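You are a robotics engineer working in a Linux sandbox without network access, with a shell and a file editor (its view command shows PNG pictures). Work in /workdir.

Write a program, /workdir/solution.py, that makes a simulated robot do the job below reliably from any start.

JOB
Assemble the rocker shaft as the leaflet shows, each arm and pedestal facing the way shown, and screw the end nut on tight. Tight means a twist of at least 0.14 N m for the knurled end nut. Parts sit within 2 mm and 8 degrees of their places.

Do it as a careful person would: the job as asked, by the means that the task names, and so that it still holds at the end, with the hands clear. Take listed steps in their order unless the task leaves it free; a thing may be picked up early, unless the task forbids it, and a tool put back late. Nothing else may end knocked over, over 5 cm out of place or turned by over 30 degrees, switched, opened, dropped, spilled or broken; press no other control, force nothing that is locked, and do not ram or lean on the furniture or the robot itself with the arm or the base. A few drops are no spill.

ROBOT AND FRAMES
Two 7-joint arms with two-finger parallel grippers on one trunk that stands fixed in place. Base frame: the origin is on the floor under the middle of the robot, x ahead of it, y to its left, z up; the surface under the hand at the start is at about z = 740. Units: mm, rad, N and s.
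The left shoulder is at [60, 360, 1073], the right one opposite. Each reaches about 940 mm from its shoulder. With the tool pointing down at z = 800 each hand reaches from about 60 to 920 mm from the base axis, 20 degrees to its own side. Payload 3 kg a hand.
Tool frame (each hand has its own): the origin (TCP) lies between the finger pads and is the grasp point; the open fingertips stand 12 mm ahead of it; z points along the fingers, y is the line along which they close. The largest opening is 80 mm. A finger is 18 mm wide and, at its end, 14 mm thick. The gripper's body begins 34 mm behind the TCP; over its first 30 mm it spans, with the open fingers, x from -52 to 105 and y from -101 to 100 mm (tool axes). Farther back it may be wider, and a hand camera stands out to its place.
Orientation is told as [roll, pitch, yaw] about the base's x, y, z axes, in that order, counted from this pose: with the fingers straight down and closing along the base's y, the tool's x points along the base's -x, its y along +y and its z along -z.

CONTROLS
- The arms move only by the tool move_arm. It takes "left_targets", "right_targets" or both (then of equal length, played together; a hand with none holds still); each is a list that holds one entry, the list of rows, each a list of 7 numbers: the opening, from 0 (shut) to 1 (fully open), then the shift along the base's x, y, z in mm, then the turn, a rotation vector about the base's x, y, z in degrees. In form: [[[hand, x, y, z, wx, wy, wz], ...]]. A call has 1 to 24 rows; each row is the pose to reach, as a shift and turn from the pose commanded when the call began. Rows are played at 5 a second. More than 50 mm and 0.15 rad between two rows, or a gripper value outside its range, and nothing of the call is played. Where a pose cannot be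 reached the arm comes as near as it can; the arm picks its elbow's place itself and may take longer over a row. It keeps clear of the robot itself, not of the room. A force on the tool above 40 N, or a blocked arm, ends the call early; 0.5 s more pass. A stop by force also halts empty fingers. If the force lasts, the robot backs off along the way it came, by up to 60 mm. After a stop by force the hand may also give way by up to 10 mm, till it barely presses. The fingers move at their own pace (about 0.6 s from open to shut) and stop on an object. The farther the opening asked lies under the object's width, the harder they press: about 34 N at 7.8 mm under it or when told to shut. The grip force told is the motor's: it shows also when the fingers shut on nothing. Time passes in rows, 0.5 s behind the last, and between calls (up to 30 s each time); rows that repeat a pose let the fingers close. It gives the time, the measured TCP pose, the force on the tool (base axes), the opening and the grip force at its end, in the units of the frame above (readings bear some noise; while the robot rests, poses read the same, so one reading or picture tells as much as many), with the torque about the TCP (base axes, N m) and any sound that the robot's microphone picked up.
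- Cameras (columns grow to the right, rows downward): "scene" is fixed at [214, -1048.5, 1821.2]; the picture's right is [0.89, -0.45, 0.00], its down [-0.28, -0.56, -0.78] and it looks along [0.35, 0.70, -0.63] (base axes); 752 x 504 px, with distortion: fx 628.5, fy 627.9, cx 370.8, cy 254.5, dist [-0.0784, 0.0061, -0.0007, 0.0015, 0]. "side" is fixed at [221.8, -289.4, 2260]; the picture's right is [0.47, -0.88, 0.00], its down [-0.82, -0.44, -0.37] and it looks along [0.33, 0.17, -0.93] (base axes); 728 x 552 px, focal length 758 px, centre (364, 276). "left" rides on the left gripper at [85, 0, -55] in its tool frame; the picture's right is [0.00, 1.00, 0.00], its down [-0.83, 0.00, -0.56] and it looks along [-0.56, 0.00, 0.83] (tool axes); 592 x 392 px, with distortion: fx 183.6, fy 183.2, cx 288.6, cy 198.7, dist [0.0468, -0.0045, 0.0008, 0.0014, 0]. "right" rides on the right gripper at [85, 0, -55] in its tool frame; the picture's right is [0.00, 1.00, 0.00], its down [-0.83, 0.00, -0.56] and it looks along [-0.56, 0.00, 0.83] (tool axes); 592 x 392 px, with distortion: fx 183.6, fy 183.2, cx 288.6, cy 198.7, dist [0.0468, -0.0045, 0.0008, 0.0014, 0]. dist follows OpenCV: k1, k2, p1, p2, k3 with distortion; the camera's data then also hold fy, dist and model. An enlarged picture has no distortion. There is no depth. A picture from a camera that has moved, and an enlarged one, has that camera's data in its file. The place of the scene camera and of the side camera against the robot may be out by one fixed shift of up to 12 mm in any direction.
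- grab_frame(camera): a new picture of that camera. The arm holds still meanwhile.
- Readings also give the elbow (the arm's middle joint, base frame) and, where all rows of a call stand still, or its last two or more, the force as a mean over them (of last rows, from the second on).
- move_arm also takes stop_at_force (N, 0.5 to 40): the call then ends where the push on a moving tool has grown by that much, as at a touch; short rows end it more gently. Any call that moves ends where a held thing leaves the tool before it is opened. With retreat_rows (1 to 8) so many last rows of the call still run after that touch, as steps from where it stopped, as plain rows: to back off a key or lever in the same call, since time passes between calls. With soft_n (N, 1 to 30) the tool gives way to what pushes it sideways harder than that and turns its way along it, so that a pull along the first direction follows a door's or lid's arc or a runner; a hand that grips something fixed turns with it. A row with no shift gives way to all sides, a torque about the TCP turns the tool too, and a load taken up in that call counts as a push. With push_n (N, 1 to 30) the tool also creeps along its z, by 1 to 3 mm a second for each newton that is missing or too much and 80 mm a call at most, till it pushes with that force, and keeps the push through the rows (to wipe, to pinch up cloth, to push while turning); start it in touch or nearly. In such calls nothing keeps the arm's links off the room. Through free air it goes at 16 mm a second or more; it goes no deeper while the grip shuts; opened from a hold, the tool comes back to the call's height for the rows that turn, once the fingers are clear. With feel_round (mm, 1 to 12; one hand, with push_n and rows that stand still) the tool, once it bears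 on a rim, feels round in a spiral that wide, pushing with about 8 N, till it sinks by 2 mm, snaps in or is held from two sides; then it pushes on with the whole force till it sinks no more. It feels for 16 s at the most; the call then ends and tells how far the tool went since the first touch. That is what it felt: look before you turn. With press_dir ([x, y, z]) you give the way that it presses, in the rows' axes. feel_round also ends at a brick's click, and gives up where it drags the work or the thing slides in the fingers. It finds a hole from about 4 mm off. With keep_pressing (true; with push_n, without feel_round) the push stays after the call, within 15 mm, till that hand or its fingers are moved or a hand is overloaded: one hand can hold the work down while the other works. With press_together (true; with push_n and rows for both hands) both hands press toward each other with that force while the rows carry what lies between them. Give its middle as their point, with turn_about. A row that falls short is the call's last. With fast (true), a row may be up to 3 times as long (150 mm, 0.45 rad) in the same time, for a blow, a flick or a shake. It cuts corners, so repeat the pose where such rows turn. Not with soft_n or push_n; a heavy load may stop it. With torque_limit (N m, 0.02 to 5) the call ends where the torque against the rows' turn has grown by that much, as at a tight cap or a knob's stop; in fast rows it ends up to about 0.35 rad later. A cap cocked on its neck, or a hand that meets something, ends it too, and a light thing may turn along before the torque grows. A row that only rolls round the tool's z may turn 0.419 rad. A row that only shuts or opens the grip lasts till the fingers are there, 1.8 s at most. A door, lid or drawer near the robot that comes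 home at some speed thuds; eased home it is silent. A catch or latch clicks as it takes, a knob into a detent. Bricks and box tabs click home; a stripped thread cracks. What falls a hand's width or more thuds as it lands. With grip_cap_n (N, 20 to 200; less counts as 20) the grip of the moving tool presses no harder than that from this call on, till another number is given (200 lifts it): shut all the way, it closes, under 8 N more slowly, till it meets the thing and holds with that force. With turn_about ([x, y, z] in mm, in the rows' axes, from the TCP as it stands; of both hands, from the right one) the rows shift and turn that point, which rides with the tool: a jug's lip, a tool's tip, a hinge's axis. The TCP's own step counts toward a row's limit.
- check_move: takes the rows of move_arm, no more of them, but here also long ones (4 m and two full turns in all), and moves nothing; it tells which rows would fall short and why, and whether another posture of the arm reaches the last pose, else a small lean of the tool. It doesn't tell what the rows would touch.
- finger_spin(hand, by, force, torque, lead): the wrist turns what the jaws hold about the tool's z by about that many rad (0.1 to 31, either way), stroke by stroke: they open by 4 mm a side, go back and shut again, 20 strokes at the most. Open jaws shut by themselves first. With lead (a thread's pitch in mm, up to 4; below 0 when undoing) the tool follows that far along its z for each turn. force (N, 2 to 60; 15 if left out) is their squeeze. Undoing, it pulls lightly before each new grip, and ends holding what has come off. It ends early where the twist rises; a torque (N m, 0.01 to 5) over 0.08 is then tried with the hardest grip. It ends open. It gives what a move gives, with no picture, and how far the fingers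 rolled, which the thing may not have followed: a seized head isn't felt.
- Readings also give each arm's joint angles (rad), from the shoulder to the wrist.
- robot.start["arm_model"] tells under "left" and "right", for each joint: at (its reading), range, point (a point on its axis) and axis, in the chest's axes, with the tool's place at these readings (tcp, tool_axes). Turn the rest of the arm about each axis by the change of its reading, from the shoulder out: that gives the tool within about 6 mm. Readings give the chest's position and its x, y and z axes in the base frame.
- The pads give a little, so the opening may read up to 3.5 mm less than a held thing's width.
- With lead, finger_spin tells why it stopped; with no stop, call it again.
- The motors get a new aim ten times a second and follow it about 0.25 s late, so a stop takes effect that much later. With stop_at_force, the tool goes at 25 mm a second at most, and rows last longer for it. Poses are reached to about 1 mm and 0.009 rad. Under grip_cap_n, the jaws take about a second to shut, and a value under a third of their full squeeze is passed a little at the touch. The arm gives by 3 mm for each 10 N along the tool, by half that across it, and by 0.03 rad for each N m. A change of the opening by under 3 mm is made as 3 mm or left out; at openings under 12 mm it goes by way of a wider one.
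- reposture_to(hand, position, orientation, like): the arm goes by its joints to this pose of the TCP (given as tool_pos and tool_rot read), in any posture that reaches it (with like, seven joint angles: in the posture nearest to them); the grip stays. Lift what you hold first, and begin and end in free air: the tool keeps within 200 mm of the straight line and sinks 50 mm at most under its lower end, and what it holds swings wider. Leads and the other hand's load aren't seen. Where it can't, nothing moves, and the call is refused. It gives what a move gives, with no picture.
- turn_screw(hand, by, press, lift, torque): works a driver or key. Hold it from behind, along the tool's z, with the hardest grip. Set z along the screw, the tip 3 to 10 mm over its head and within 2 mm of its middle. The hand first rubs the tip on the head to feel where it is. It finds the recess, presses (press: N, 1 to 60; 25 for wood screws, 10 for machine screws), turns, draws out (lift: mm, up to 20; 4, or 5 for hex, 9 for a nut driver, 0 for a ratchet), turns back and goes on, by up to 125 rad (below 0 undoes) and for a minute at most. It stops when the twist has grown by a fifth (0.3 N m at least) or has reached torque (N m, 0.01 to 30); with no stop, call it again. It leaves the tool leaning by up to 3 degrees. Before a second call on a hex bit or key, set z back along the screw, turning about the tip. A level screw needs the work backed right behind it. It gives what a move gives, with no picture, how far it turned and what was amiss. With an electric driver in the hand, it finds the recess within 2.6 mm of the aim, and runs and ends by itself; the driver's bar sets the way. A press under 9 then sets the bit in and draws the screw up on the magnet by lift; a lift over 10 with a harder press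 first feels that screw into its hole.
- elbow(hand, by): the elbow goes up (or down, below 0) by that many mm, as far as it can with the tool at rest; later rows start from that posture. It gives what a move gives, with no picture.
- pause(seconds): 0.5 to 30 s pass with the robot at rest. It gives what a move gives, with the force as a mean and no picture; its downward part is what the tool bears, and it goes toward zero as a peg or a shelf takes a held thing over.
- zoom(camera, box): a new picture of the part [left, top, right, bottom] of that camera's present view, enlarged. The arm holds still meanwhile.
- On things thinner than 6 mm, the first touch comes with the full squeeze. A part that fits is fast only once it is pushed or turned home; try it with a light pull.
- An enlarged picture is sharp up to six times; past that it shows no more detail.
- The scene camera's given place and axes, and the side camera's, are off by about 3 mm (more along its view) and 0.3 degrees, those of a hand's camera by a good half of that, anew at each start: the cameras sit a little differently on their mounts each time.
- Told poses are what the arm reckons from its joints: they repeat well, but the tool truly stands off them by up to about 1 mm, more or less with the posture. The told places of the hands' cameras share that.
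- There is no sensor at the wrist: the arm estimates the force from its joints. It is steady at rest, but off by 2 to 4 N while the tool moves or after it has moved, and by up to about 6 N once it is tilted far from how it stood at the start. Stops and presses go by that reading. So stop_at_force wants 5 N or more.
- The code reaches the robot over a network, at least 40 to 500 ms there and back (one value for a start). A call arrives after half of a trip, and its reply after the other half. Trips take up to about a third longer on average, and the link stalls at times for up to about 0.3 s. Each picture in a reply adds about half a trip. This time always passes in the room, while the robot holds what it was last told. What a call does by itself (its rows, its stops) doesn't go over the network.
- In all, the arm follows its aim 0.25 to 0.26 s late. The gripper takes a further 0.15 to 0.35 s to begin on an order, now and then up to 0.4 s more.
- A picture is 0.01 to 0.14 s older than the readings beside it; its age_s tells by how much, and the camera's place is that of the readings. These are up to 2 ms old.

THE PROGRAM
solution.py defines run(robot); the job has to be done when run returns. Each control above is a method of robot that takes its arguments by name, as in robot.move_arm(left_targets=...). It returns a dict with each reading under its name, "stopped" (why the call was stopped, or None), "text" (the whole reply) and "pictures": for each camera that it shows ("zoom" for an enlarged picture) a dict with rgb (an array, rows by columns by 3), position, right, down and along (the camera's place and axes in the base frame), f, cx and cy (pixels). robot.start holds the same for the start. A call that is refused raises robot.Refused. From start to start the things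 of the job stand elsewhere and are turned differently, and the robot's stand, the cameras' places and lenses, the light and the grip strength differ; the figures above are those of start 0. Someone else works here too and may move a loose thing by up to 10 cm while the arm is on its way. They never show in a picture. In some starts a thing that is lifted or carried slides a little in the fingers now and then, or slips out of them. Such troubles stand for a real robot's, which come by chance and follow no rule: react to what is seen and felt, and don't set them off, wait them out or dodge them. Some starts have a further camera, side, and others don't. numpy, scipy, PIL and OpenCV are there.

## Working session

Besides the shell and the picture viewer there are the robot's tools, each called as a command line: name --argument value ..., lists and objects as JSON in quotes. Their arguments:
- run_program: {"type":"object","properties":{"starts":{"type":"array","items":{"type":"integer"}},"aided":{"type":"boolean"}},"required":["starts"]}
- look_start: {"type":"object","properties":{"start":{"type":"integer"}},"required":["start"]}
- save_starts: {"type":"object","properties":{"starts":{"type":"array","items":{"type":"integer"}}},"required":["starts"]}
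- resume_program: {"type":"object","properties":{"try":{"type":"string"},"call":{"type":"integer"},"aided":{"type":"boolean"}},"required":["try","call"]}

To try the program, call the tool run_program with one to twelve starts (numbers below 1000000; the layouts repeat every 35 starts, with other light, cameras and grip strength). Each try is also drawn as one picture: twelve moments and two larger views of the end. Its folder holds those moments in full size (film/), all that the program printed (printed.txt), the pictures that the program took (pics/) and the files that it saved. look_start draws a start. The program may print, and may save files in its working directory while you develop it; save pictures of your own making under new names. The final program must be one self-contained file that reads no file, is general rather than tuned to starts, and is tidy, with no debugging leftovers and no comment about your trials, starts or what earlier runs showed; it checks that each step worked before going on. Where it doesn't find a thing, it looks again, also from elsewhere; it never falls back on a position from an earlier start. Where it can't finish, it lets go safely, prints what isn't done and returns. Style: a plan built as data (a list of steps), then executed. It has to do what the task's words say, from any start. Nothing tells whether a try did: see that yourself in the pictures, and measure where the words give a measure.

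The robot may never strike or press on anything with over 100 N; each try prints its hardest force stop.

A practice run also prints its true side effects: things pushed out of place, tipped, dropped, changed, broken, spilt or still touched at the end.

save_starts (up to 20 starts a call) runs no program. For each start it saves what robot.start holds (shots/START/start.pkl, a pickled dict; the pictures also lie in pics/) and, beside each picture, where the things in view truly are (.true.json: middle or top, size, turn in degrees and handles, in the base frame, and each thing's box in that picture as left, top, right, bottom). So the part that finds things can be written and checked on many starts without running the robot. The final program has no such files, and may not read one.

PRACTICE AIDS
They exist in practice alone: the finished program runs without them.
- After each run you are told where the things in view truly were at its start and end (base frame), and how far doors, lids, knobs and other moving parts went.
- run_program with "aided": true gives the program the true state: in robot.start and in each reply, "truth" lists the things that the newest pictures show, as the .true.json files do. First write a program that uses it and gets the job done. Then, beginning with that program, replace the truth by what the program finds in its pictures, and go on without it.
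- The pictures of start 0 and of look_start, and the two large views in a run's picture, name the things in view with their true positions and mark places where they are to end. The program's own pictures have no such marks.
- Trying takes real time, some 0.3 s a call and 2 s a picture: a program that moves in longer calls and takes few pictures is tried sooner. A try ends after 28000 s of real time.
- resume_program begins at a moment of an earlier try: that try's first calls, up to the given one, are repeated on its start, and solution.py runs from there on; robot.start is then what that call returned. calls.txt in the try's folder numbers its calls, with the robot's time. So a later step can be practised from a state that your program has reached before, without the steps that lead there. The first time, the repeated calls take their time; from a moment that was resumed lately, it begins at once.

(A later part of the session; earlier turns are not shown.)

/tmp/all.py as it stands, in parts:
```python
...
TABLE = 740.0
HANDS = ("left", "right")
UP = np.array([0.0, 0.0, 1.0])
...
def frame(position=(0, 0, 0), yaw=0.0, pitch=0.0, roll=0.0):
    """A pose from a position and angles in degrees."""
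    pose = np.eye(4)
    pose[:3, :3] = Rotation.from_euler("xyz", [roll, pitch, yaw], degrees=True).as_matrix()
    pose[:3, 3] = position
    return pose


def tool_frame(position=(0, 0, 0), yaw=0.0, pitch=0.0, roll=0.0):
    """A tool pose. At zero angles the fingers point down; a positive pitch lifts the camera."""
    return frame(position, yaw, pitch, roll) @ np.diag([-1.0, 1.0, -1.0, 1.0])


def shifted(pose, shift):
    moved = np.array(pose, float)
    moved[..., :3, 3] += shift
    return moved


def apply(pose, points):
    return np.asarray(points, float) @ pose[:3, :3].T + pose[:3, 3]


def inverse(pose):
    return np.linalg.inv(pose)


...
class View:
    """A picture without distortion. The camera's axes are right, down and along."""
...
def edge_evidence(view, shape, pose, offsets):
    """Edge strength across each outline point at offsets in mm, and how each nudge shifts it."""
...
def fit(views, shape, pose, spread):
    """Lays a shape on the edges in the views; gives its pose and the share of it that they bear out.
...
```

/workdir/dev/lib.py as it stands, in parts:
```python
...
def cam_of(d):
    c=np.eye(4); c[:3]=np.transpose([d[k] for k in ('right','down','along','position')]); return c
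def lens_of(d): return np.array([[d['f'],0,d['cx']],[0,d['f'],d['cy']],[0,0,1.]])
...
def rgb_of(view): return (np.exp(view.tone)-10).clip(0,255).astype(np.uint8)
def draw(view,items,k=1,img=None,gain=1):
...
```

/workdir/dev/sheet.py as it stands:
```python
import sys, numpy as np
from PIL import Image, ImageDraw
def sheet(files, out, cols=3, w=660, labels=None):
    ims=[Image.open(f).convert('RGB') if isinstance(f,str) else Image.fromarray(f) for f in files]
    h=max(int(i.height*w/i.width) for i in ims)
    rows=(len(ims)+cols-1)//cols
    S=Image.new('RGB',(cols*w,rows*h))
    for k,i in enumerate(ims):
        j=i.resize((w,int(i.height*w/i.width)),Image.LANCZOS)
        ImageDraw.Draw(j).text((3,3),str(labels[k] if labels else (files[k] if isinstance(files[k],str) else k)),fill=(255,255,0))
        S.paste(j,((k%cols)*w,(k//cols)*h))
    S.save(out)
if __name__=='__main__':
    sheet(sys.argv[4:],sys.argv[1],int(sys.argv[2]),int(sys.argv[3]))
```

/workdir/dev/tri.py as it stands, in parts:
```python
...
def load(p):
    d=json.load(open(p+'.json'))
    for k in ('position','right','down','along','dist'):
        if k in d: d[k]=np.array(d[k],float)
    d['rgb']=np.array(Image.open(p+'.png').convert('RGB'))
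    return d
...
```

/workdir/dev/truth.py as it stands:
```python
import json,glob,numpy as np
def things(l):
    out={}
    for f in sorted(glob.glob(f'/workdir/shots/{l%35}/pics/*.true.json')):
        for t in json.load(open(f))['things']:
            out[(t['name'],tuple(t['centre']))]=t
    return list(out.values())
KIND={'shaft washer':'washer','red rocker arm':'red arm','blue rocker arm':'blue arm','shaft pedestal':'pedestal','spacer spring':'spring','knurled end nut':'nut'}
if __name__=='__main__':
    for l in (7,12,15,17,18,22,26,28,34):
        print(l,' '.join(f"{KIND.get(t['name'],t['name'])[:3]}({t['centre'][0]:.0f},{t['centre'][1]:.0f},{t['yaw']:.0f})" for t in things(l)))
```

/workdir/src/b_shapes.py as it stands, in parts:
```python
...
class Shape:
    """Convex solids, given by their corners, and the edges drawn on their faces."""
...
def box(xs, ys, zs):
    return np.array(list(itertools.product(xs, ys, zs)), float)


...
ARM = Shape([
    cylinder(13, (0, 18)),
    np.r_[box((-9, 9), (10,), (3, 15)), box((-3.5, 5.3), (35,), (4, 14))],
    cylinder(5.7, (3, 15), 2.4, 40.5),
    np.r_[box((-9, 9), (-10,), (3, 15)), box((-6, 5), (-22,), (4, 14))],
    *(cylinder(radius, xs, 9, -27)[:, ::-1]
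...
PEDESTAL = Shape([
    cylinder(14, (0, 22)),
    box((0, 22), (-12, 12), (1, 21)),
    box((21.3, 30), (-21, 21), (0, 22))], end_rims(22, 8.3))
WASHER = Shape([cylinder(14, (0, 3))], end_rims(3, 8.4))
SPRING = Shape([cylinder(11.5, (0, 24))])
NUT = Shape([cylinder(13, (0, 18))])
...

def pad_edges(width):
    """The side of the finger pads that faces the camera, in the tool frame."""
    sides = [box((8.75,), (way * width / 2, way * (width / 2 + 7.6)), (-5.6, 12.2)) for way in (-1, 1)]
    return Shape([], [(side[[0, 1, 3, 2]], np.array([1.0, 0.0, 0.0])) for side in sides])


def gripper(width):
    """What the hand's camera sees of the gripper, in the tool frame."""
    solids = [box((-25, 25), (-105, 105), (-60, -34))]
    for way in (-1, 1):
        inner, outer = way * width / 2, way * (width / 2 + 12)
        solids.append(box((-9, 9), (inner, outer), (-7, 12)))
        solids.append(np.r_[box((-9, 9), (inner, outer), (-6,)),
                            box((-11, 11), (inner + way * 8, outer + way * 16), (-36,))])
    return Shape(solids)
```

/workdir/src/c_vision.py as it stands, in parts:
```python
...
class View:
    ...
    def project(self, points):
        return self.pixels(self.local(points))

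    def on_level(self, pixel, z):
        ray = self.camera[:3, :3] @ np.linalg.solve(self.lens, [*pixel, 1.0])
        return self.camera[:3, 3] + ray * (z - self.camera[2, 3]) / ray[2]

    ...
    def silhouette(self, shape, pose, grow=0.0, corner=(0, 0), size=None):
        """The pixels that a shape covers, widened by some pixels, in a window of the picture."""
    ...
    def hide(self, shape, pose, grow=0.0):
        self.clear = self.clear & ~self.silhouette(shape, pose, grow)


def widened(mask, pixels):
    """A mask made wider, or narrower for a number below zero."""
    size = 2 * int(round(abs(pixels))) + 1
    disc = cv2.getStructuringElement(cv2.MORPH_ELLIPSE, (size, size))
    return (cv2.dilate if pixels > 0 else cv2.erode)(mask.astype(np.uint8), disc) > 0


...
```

View /workdir/dev/a.png

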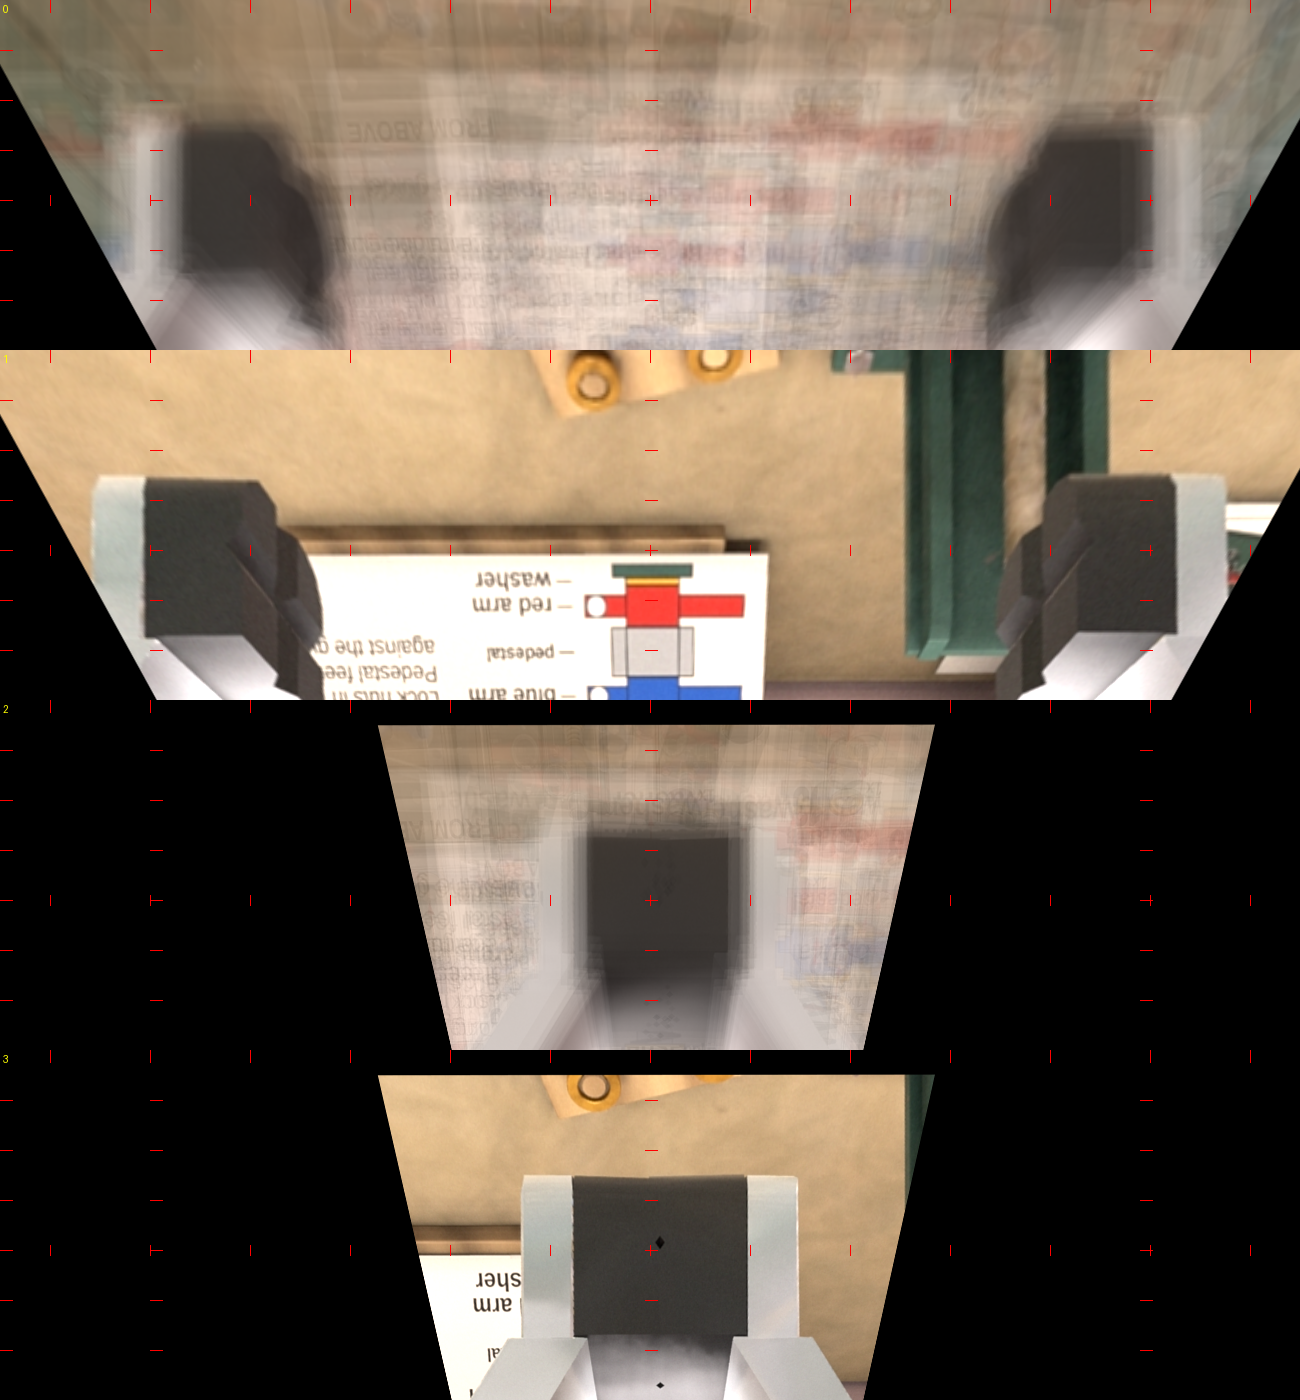

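```bash
cd /workdir; python3 - <<'E'
s=open('src/b_shapes.py').read()
i=s.index('def pad_edges'); j=s.index('def gripper')
s=s[:i]+'''def pad_edges(width):
    """The edges of the finger pads' sides that face the camera, in the tool frame."""
    edges = []
    for way in (-1, 1):
        inner, seam, outer = (way * (width / 2 + y) for y in (0, 8.7, 13.7))
        edges += [box((9,), (inner, outer), (7.5,)), box((9,), (inner, seam), (-8.3,)),
                  box((9,), (seam,), (-8.3, 7.5)), box((9,), (outer,), (-8.3, 7.5))]
    return Shape([], [(edge, np.array([1.0, 0.0, 0.0])) for edge in edges])


'''+s[j:]
open('src/b_shapes.py','w').write(s)
E
cat > dev/t2.py <<'E'
from lib import *
def tool_of(r,h): return tool_frame(r[h+'_tool_pos'],*np.degrees(r[h+'_tool_rot'])[::-1])
M=np.eye(4); M[:3]=np.transpose([[0,1,0],[-.8272,0,-.5619],[-.5619,0,.8272],[85,0,-55]])
R=[]
for s in range(35,47):
    D=pickle.load(open(f'runs/008_start{s}/data.pkl','rb'))
    for h in HANDS:
        out=[]
        for tag,w in (('open',80),('shut',0)):
            _,_,d,r=[x for x in D if x[0]==tag and x[1]==h][0]
            v=View(d['rgb'],M,lens_of(d)); sh=pad_edges(w)
            q,sc=fit([v],sh,np.eye(4),np.array([2,2,2,0,0,0])); out+=[*-q[:3,3],sc]
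        m=(inverse(tool_of(r,h))@cam_of(d))[:3,3]-M[:3,3]
        d0=json.load(open(f'runs/008_start{s}/pics/000_{h}.json'))
        R.append([*out,*m]); print(s,h[0],np.round(R[-1],1).tolist())
R=np.array(R); print(R.mean(0).round(2),R.std(0).round(2),(R[:,:4]-R[:,4:8]).std(0).round(2))
for l in range(8):
    s2=pickle.load(open(f'shots/{l}/start.pkl','rb')); print([((inverse(tool_of(s2,h))@cam_of(s2['pictures'][h]))[:3,3]-M[:3,3]).round(1).tolist() for h in HANDS])
E
python3 dev/t2.py
```

```text
35 l [0.3, 1.5, -2.4, 0.8, 0.1, -1.0, -2.3, 1.0, -0.3, 1.1, 0.0]
35 r [-1.7, 0.4, -0.2, 1.0, 1.5, 0.4, -2.4, 1.0, 0.3, -1.1, -0.6]
36 l [-0.8, 1.7, 0.1, 1.0, 2.4, 1.7, -2.0, 1.0, 0.0, 0.7, 0.2]
36 r [-0.8, -2.5, 0.0, 0.8, -0.9, 0.0, 0.1, 1.0, -0.4, -0.9, -0.5]
37 l [-0.1, -0.4, -1.6, 0.9, 2.9, -0.5, -3.8, 1.0, -0.3, -1.5, 0.2]
37 r [-0.5, 0.4, -1.6, 1.0, 2.5, 0.4, -3.8, 1.0, 0.7, 1.1, -0.4]
38 l [-2.5, -0.2, 0.0, 1.0, 0.9, -0.3, -2.2, 1.0, -0.5, 1.2, -0.2]
38 r [-2.5, -1.7, -0.3, 1.0, 0.8, -1.8, -2.6, 1.0, 0.1, -1.1, -0.8]
39 l [-1.4, -1.0, 0.5, 0.9, 1.7, -1.1, -2.4, 1.0, -0.0, -0.8, 0.1]
39 r [1.9, 1.5, -1.5, 0.9, 2.5, 1.0, -2.6, 0.8, 0.1, 0.9, -0.3]
40 l [-0.1, -0.8, -2.9, 1.0, 2.9, -0.9, -5.7, 1.0, -1.1, -0.3, 0.0]
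40 r [0.5, -0.7, -0.5, 1.0, 3.4, -0.8, -3.2, 0.9, 1.3, 0.4, -0.4]
41 l [-0.6, 0.2, 0.4, 1.0, 2.5, 0.0, -1.7, 1.0, -1.0, 0.5, 0.1]
41 r [0.2, -0.9, -4.3, 0.9, 3.1, -1.1, -6.6, 1.0, 0.9, -0.6, -0.4]
42 l [-2.5, -1.3, -0.7, 1.0, 0.7, -1.2, -3.7, 1.0, 1.0, -1.1, -0.1]
42 r [-1.6, 1.5, -1.8, 0.9, 1.6, 1.6, -4.9, 1.0, -0.3, 1.0, -0.6]
43 l [0.8, -2.1, 0.0, 0.8, 0.9, 0.2, -0.3, 1.0, -0.2, -0.8, -0.1]
43 r [-2.5, 0.3, 0.1, 1.0, 0.8, 0.2, -2.9, 1.0, 0.6, 0.7, -0.3]
44 l [0.1, -0.7, -1.0, 0.9, 2.1, -0.9, -3.0, 1.0, 0.8, -0.7, 0.1]
44 r [-0.2, -0.8, -4.1, 0.9, -3.7, 0.3, -3.1, 0.8, -0.2, 0.7, -0.5]
45 l [-0.2, 1.2, 0.3, 1.0, 3.0, 1.2, -1.9, 1.0, -1.0, -0.3, 0.2]
45 r [0.6, -1.2, -2.2, 1.0, 3.5, -1.3, -4.4, 1.0, 1.2, 0.1, -0.7]
46 l [0.1, -0.7, -0.3, 0.9, 3.3, -0.7, -3.2, 1.0, -0.7, 1.0, -0.2]
46 r [0.8, 0.1, -3.6, 1.0, 3.3, 0.1, -6.1, 1.0, 0.4, -0.7, -0.5]
[-0.53 -0.27 -1.14  0.94  1.74 -0.18 -3.11  0.97  0.06 -0.02 -0.23] [1.17 1.15 1.43 0.05 1.62 0.92 1.59 0.05 0.68 0.86 0.3 ] [1.65 0.9  1.08 0.07]
[[1.0, -0.7, 0.1], [-0.6, 1.0, -0.5]]
[[-0.6, -0.2, 0.2], [0.8, 0.1, -0.8]]
[[-0.2, -1.2, 0.3], [0.4, 1.1, -0.2]]
[[-0.5, 1.3, -0.1], [0.4, -0.8, -0.5]]
[[-0.7, 0.8, 0.3], [0.6, -0.8, -0.5]]
[[0.6, -0.8, 0.1], [0.1, 0.9, -0.5]]
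[[1.0, -0.8, 0.1], [-0.6, 0.6, -0.4]]
[[0.5, -1.1, 0.1], [-0.0, 1.2, -0.2]]
```

```bash
cd /workdir; cat > dev/t2.py <<'E'
from lib import *
from scipy.optimize import least_squares
M=np.eye(4); M[:3]=np.transpose([[0,1,0],[-.8272,0,-.5619],[-.5619,0,.8272],[85,0,-55]])
def edges(w,g):
    x,s,o,z0,z1=g; E=[]
    for way in (-1,1):
        i,se,ou=(way*(w/2+y) for y in (0,s,o))
        E+=[box((x,),(i,ou),(z1,)),box((x,),(i+way*1.5,se),(z0,)),box((x,),(se,),(z0+1,z1-1)),box((x,),(ou,),(z0+3,z1-2))]
    return E
V=[]
for s in range(35,47):
    D=pickle.load(open(f'runs/008_start{s}/data.pkl','rb'))
    for h in HANDS:
        V.append([View(d['rgb'],M,lens_of(d)) for tag in('open','shut') for t,hh,d,r in D if t==tag and hh==h])
g=np.array([10.4,8.25,13.1,-7.5,7.6])
offs=np.arange(-8,9)/10
for it in range(4):
    R=[];res=[]
    for vs in V:
        out=[]
        for v,w in zip(vs,(80,0)):
            E=edges(w,g); sh=Shape([],[(e,np.array([1.,0,0])) for e in E])
            q,sc=fit([v],sh,np.eye(4),np.array([2,2,2,0,0,0])); out+=[*-q[:3,3],sc]
            if w==80: q0=q
        R.append(out)
        rr=[]
        for v,w in zip(vs,(80,0)):
            for k,e in enumerate(edges(w,g)):
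                st,sl=edge_evidence(v,Shape([],[(e,np.array([1.,0,0]))]),q0,offs)
                ax=2 if k%4<2 else 1
                m=offs[st.argmax(1)]/sl[:,ax]*(1 if ax==2 or k>3 else -1); rr.append(np.median(m))
        res.append(np.reshape(rr,(2,2,4)).mean(1))
    R=np.array(R); res=np.median(res,0); print(g.round(2),R.mean(0).round(2),R.std(0).round(2),'\n',res.round(2).tolist(),(np.abs(R[:,1]-R[:,5])>.5).sum(),R[:,3].min())
    g+=[-R[:,0].mean(),res[1,2],res[1,3],res[1,1]-R[:,2].mean(),res[1,0]-R[:,2].mean()]
print(R[:,:4].round(1).tolist())
E
python3 dev/t2.py
```

```text
[10.4   8.25 13.1  -7.5   7.6 ] [-0.21 -0.05 -0.08  0.97  0.35 -0.21 -0.58  0.98] [1.29 1.07 1.65 0.04 1.08 0.9  1.64 0.03] 
 [[-0.13, 0.07, 0.0, 0.05], [-0.03, 0.21, -0.14, -0.14]] 1 0.8181818181818182
[10.61  8.11 12.96 -7.21  7.65] [-0.21 -0.26  0.21  0.97 -0.46 -0.2  -0.37  0.95] [1.29 1.03 1.7  0.04 1.05 0.89 2.07 0.09] 
 [[-0.06, 0.05, -0.03, 0.05], [0.0, 0.08, -0.02, -0.05]] 1 0.8041958041958042
[10.83  8.08 12.91 -7.34  7.44] [-0.06 -0.25  0.08  0.97 -0.41 -0.2  -0.06  0.96] [1.29 1.02 1.69 0.04 1.03 0.89 1.8  0.06] 
 [[-0.03, 0.05, -0.05, 0.05], [0.06, 0.04, -0.0, 0.0]] 1 0.8055555555555556
[10.88  8.08 12.91 -7.38  7.42] [ 0.   -0.25  0.05  0.97 -0.45 -0.2  -0.38  0.95] [1.29 1.02 1.7  0.04 1.05 0.89 2.06 0.08] 
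 [[-0.03, 0.07, -0.05, 0.05], [0.06, 0.06, -0.0, 0.0]] 1 0.8055555555555556
[[-2.4, -1.0, 1.4, 1.0], [-0.8, 0.4, 1.1, 1.0], [-0.0, 1.7, 1.5, 1.0], [-0.1, -2.4, 1.3, 0.8], [0.7, -0.4, -0.4, 1.0], [0.3, 0.4, -0.4, 1.0], [-1.7, -0.2, 1.3, 1.0], [-1.7, -1.7, 1.0, 1.0], [-0.5, -1.0, 1.2, 0.9], [2.7, 1.5, -0.8, 1.0], [0.8, -0.8, -2.1, 0.9], [1.3, -0.7, 0.1, 1.0], [0.2, 0.2, 1.7, 1.0], [1.0, -0.9, -3.2, 1.0], [-1.6, -1.2, -0.0, 1.0], [-0.7, 1.5, -1.2, 1.0], [-1.9, 0.4, 3.5, 1.0], [-1.6, 0.3, 0.8, 1.0], [1.0, -0.7, -0.3, 1.0], [0.7, -0.8, -3.7, 1.0], [0.5, 1.2, 1.6, 1.0], [1.4, -1.2, -1.0, 1.0], [1.0, -0.7, 0.5, 0.9], [1.6, 0.1, -2.7, 1.0]]
```

```bash
cd /workdir; python3 - <<'E'
s=open('src/b_shapes.py').read()
i=s.index('def pad_edges'); j=s.index('def gripper')
s=s[:i]+'''# The edges of the black pads' sides that face the camera, in the tool frame, with the jaws open.
PADS = Shape([], [(box((9,), way * np.array(ys), zs), np.array([1.0, 0.0, 0.0])) for way in (-1, 1)
                  for ys, zs in (((40, 49), (9,)), ((42, 49), (-6.2,)), ((49.3,), (-5, 8)))])


'''+s[j:]
s=s.replace('''way * (width / 2 + 12)
        solids.append(box((-9, 9), (inner, outer), (-7, 12)))
        solids.append(np.r_[box((-9, 9), (inner, outer), (-6,)),
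                            box((-11, 11), (inner + way * 8, outer + way * 16), (-36,))])''','''way * (width / 2 + 14.2)
        solids.append(box((-9, 9), (inner, outer), (-6.2, 9)))
        solids.append(np.r_[box((-9, 9), (inner + way * 6, outer + way * 2), (-6,)),
                            box((-11, 11), (inner + way * 6, outer + way * 14), (-36,))])''')
open('src/b_shapes.py','w').write(s)
E
cat > dev/t2.py <<'E'
from lib import *
M=np.eye(4); M[:3]=np.transpose([[0,1,0],[-.8272,0,-.5619],[-.5619,0,.8272],[85,0,-55]])
R=[];ims=[]
for s in range(35,47):
    D=pickle.load(open(f'runs/008_start{s}/data.pkl','rb'))
    for h in HANDS:
        d=[d for t,hh,d,r in D if t=='open' and hh==h][0]
        v=View(d['rgb'],M,lens_of(d)); v.tone=np.minimum(v.tone,np.percentile(v.tone,3)+0.6)
        q,sc=fit([v],PADS,np.eye(4),np.array([2,2,2,0,0,0])); R.append([*-q[:3,3],sc])
        if len(R) in (4,17): ims.append(draw(v,[(PADS,q),(gripper(80),q,(255,0,0))],2,d['rgb'],1.3))
R=np.array(R);print(R.round(1).tolist(),R.mean(0).round(2)); sheet(ims,'dev/a.png',2,800)
np.save('dev/cal008.npy',R)
E
python3 dev/t2.py
```

```text
[[-2.1, -1.0, 1.2, 1.0], [-0.6, 0.4, 0.9, 1.0], [0.3, 1.7, 1.3, 1.0], [-3.3, 0.0, 3.6, 1.0], [0.9, -0.4, -0.6, 1.0], [0.5, 0.4, -0.5, 1.0], [-1.5, -0.2, 1.2, 1.0], [-1.3, -1.8, 0.8, 1.0], [-0.3, -1.0, 1.0, 0.9], [3.0, 1.4, -1.0, 1.0], [1.0, -0.8, -1.8, 1.0], [1.6, -0.8, 0.0, 0.9], [0.5, 0.2, 1.5, 1.0], [1.3, -1.0, -3.4, 1.0], [-1.4, -1.2, 0.2, 0.9], [-0.4, 1.4, -1.3, 1.0], [-1.6, 0.4, 3.7, 1.0], [-1.5, 0.3, 0.9, 1.0], [1.1, -0.7, -0.4, 1.0], [1.1, -0.8, -3.7, 1.0], [0.8, 1.3, 1.4, 1.0], [1.6, -1.3, -1.2, 1.0], [1.3, -0.7, 0.5, 1.0], [1.8, 0.1, -2.8, 0.9]] [ 0.11 -0.17  0.06  0.98]
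```

View /workdir/dev/a.png

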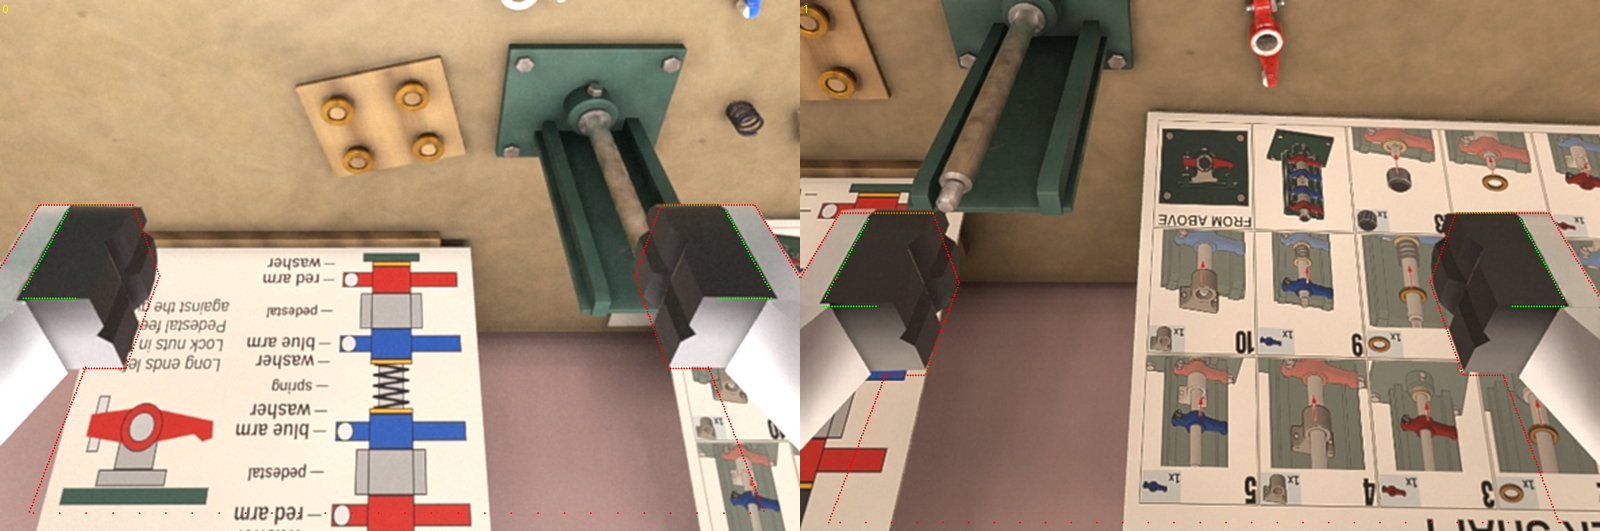

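```bash
cd /workdir; cat >> src/b_shapes.py <<'E'


@dataclass(eq=False)
class Kind:
    """A kind of part."""

    name: str
    shape: Shape
    colour: str
    width: float            # across its hub
    height: float
    facing: bool = False    # whether its turn on the shaft matters


KINDS = {kind.name: kind for kind in (
    Kind("red arm", ARM, "red", 26, 18, facing=True),
    Kind("blue arm", ARM, "blue", 26, 18, facing=True),
    Kind("washer", WASHER, "brass", 28, 3),
    Kind("pedestal", PEDESTAL, "grey", 28, 22, facing=True),
    Kind("spring", SPRING, "dark", 23, 24),
    Kind("end nut", NUT, "dark", 26, 18))}


@dataclass(eq=False)
class Part:
    kind: Kind
    pose: np.ndarray

    @property
    def middle(self):
        return apply(self.pose, (0, 0, self.kind.height / 2))
E
cat >> src/c_vision.py <<'E'


def from_above(tiles, camera, area, scale):
    """Joins one camera's pictures to a view straight down on an area (near, far, right, left)."""
    near, far, right, left = area
    level = np.eye(4)
    level[:3] = np.transpose([(0, -1, 0), (-1, 0, 0), (0, 0, -1), camera[:3, 3]])
    x, y, z = camera[:3, 3]
    lens = scale * np.array([[z - TABLE, 0, left - y], [0, z - TABLE, far - x], [0, 0, 1 / scale]])
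    size = int(scale * (left - right)), int(scale * (far - near))
    total = np.zeros((size[1], size[0], 4), np.float32)
    for rgb, tile_lens in tiles:
        inside = np.pad(np.ones(np.subtract(rgb.shape[:2], 2), np.uint8), 1)
        weight = cv2.distanceTransform(inside, cv2.DIST_L1, 3)[..., None]
        warp = lens @ level[:3, :3].T @ camera[:3, :3] @ np.linalg.inv(tile_lens)
        total += cv2.warpPerspective(np.dstack([rgb * weight, weight]), warp, size)
    return View(total[..., :3] / np.maximum(total[..., 3:], 1e-3), level, lens, total[..., 3] > 2)


def colour_masks(view):
    """Sorts the pixels of a view from above by their colour against that of the table near them."""
    tone = view.tone - np.median(view.tone[view.clear], axis=0)
    for slack in (0.13, 0.08):
        plain = view.clear & (np.ptp(tone, axis=2) < slack) & (np.abs(tone[..., 1]) < 0.8)
        sums = cv2.resize(np.dstack([tone, np.ones_like(plain)]) * plain[..., None], None,
                          fx=0.125, fy=0.125, interpolation=cv2.INTER_AREA)
        sums = cv2.GaussianBlur(sums, (0, 0), 3 * view.lens[0, 0] / (view.camera[2, 3] - TABLE))
        tone = tone - cv2.resize(sums[..., :3] / (sums[..., 3:] + 0.02), plain.shape[::-1])
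    light = tone[..., 1]
    red, blue = tone[..., 0] - light, tone[..., 2] - light
    cool = blue - red
    return {
        "red": (red > 0.3) & (blue > -0.1),
        "blue": (blue > 0.55) & (red < -0.3),
        "green": (red < -0.25) & (blue < 0.45),
        "brass": blue < -0.28,
        "grey": (cool > 0.13) & (red > -0.25) & (red < 0.2) & (light > -0.55),
        "dark": (cool > 0.12) & (red > -0.25) & (red < 0.2) & (light < -0.55)}


def match(view, mask, shape, poses, reach):
    """The pose, shifted level by up to reach, whose silhouette best fills the mask, and its score."""
    scale = view.scale(poses[0][:3, 3] * (1, 1, 0) + TABLE * UP)
    evidence = np.float32(view.clear * (2.0 * mask - 1))
    best = poses[0], -1.0
    for pose in poses:
        corners = apply(pose, np.vstack(shape.solids))
        flat = view.project(corners)
        corner = np.floor(flat.min(0) - 5 * scale)
        size = np.int32(flat.max(0) + 5 * scale - corner)
        inside = view.silhouette(shape, pose, 0, corner, tuple(size[::-1]))
        around = widened(inside, 4 * scale) & ~inside
        template = np.float32(inside / inside.sum() - around / around.sum())
        margin = int(reach * scale)
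        shift = np.float32(np.c_[np.eye(2), margin - corner])
        window = cv2.warpAffine(evidence, shift, tuple(size + 2 * margin), flags=cv2.INTER_NEAREST)
        _, score, _, place = cv2.minMaxLoc(cv2.matchTemplate(window, template, cv2.TM_CCORR))
        if score / 2 > best[1]:
            middle = corners.mean(0)
            moved = view.on_level(view.project(middle) + place - margin, middle[2])
            best = shifted(pose, moved - middle), score / 2
    return best
E
cat > dev/surv.py <<'E'
from lib import *
import truth
M=np.eye(4); M[:3]=np.transpose([[0,1,0],[-.8272,0,-.5619],[-.5619,0,.8272],[85,0,-55]])
CAL=np.load('dev/cal008.npy')
def tool_of(r,h): return tool_frame(r[h+'_tool_pos'],*np.degrees(r[h+'_tool_rot'])[::-1])
def survey(s,h,scale=1.2):
    D=pickle.load(open(f'runs/008_start{s}/data.pkl','rb'))
    T=[x for x in D if x[0]=='tile' and x[1]==h]
    tool=tool_of(T[0][3],h); cam=tool@shifted(M,CAL[(s-35)*2+HANDS.index(h),:3])
    v=from_above([(x[2]['rgb'],lens_of(x[2])) for x in T],cam,(280,1020,-620,620),scale)
    v.hide(gripper(80),tool,4)
    return v
def paint(m,v):
    im=np.zeros(v.clear.shape+(3,),np.uint8)+np.uint8(100)*v.clear[...,None]
    for k,c in dict(red=(255,0,0),blue=(0,0,255),green=(0,160,0),brass=(255,200,0),grey=(255,255,255),dark=(160,0,160)).items(): im[m[k]&v.clear]=c
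    return im
if __name__=='__main__':
    ims=[]
    for s,h in ((38,'right'),(42,'right'),(44,'left')):
        t=time.time(); v=survey(s,h); t1=time.time(); m=colour_masks(v); print(t1-t,time.time()-t1)
        ims+=[rgb_of(v),paint(m,v)]
    sheet(ims,'dev/a.png',2,950)
E
python3 dev/surv.py
```

```text
0.13606882095336914 0.2833743095397949
0.11489081382751465 0.27922630310058594
0.10138130187988281 0.2737467288970947
```

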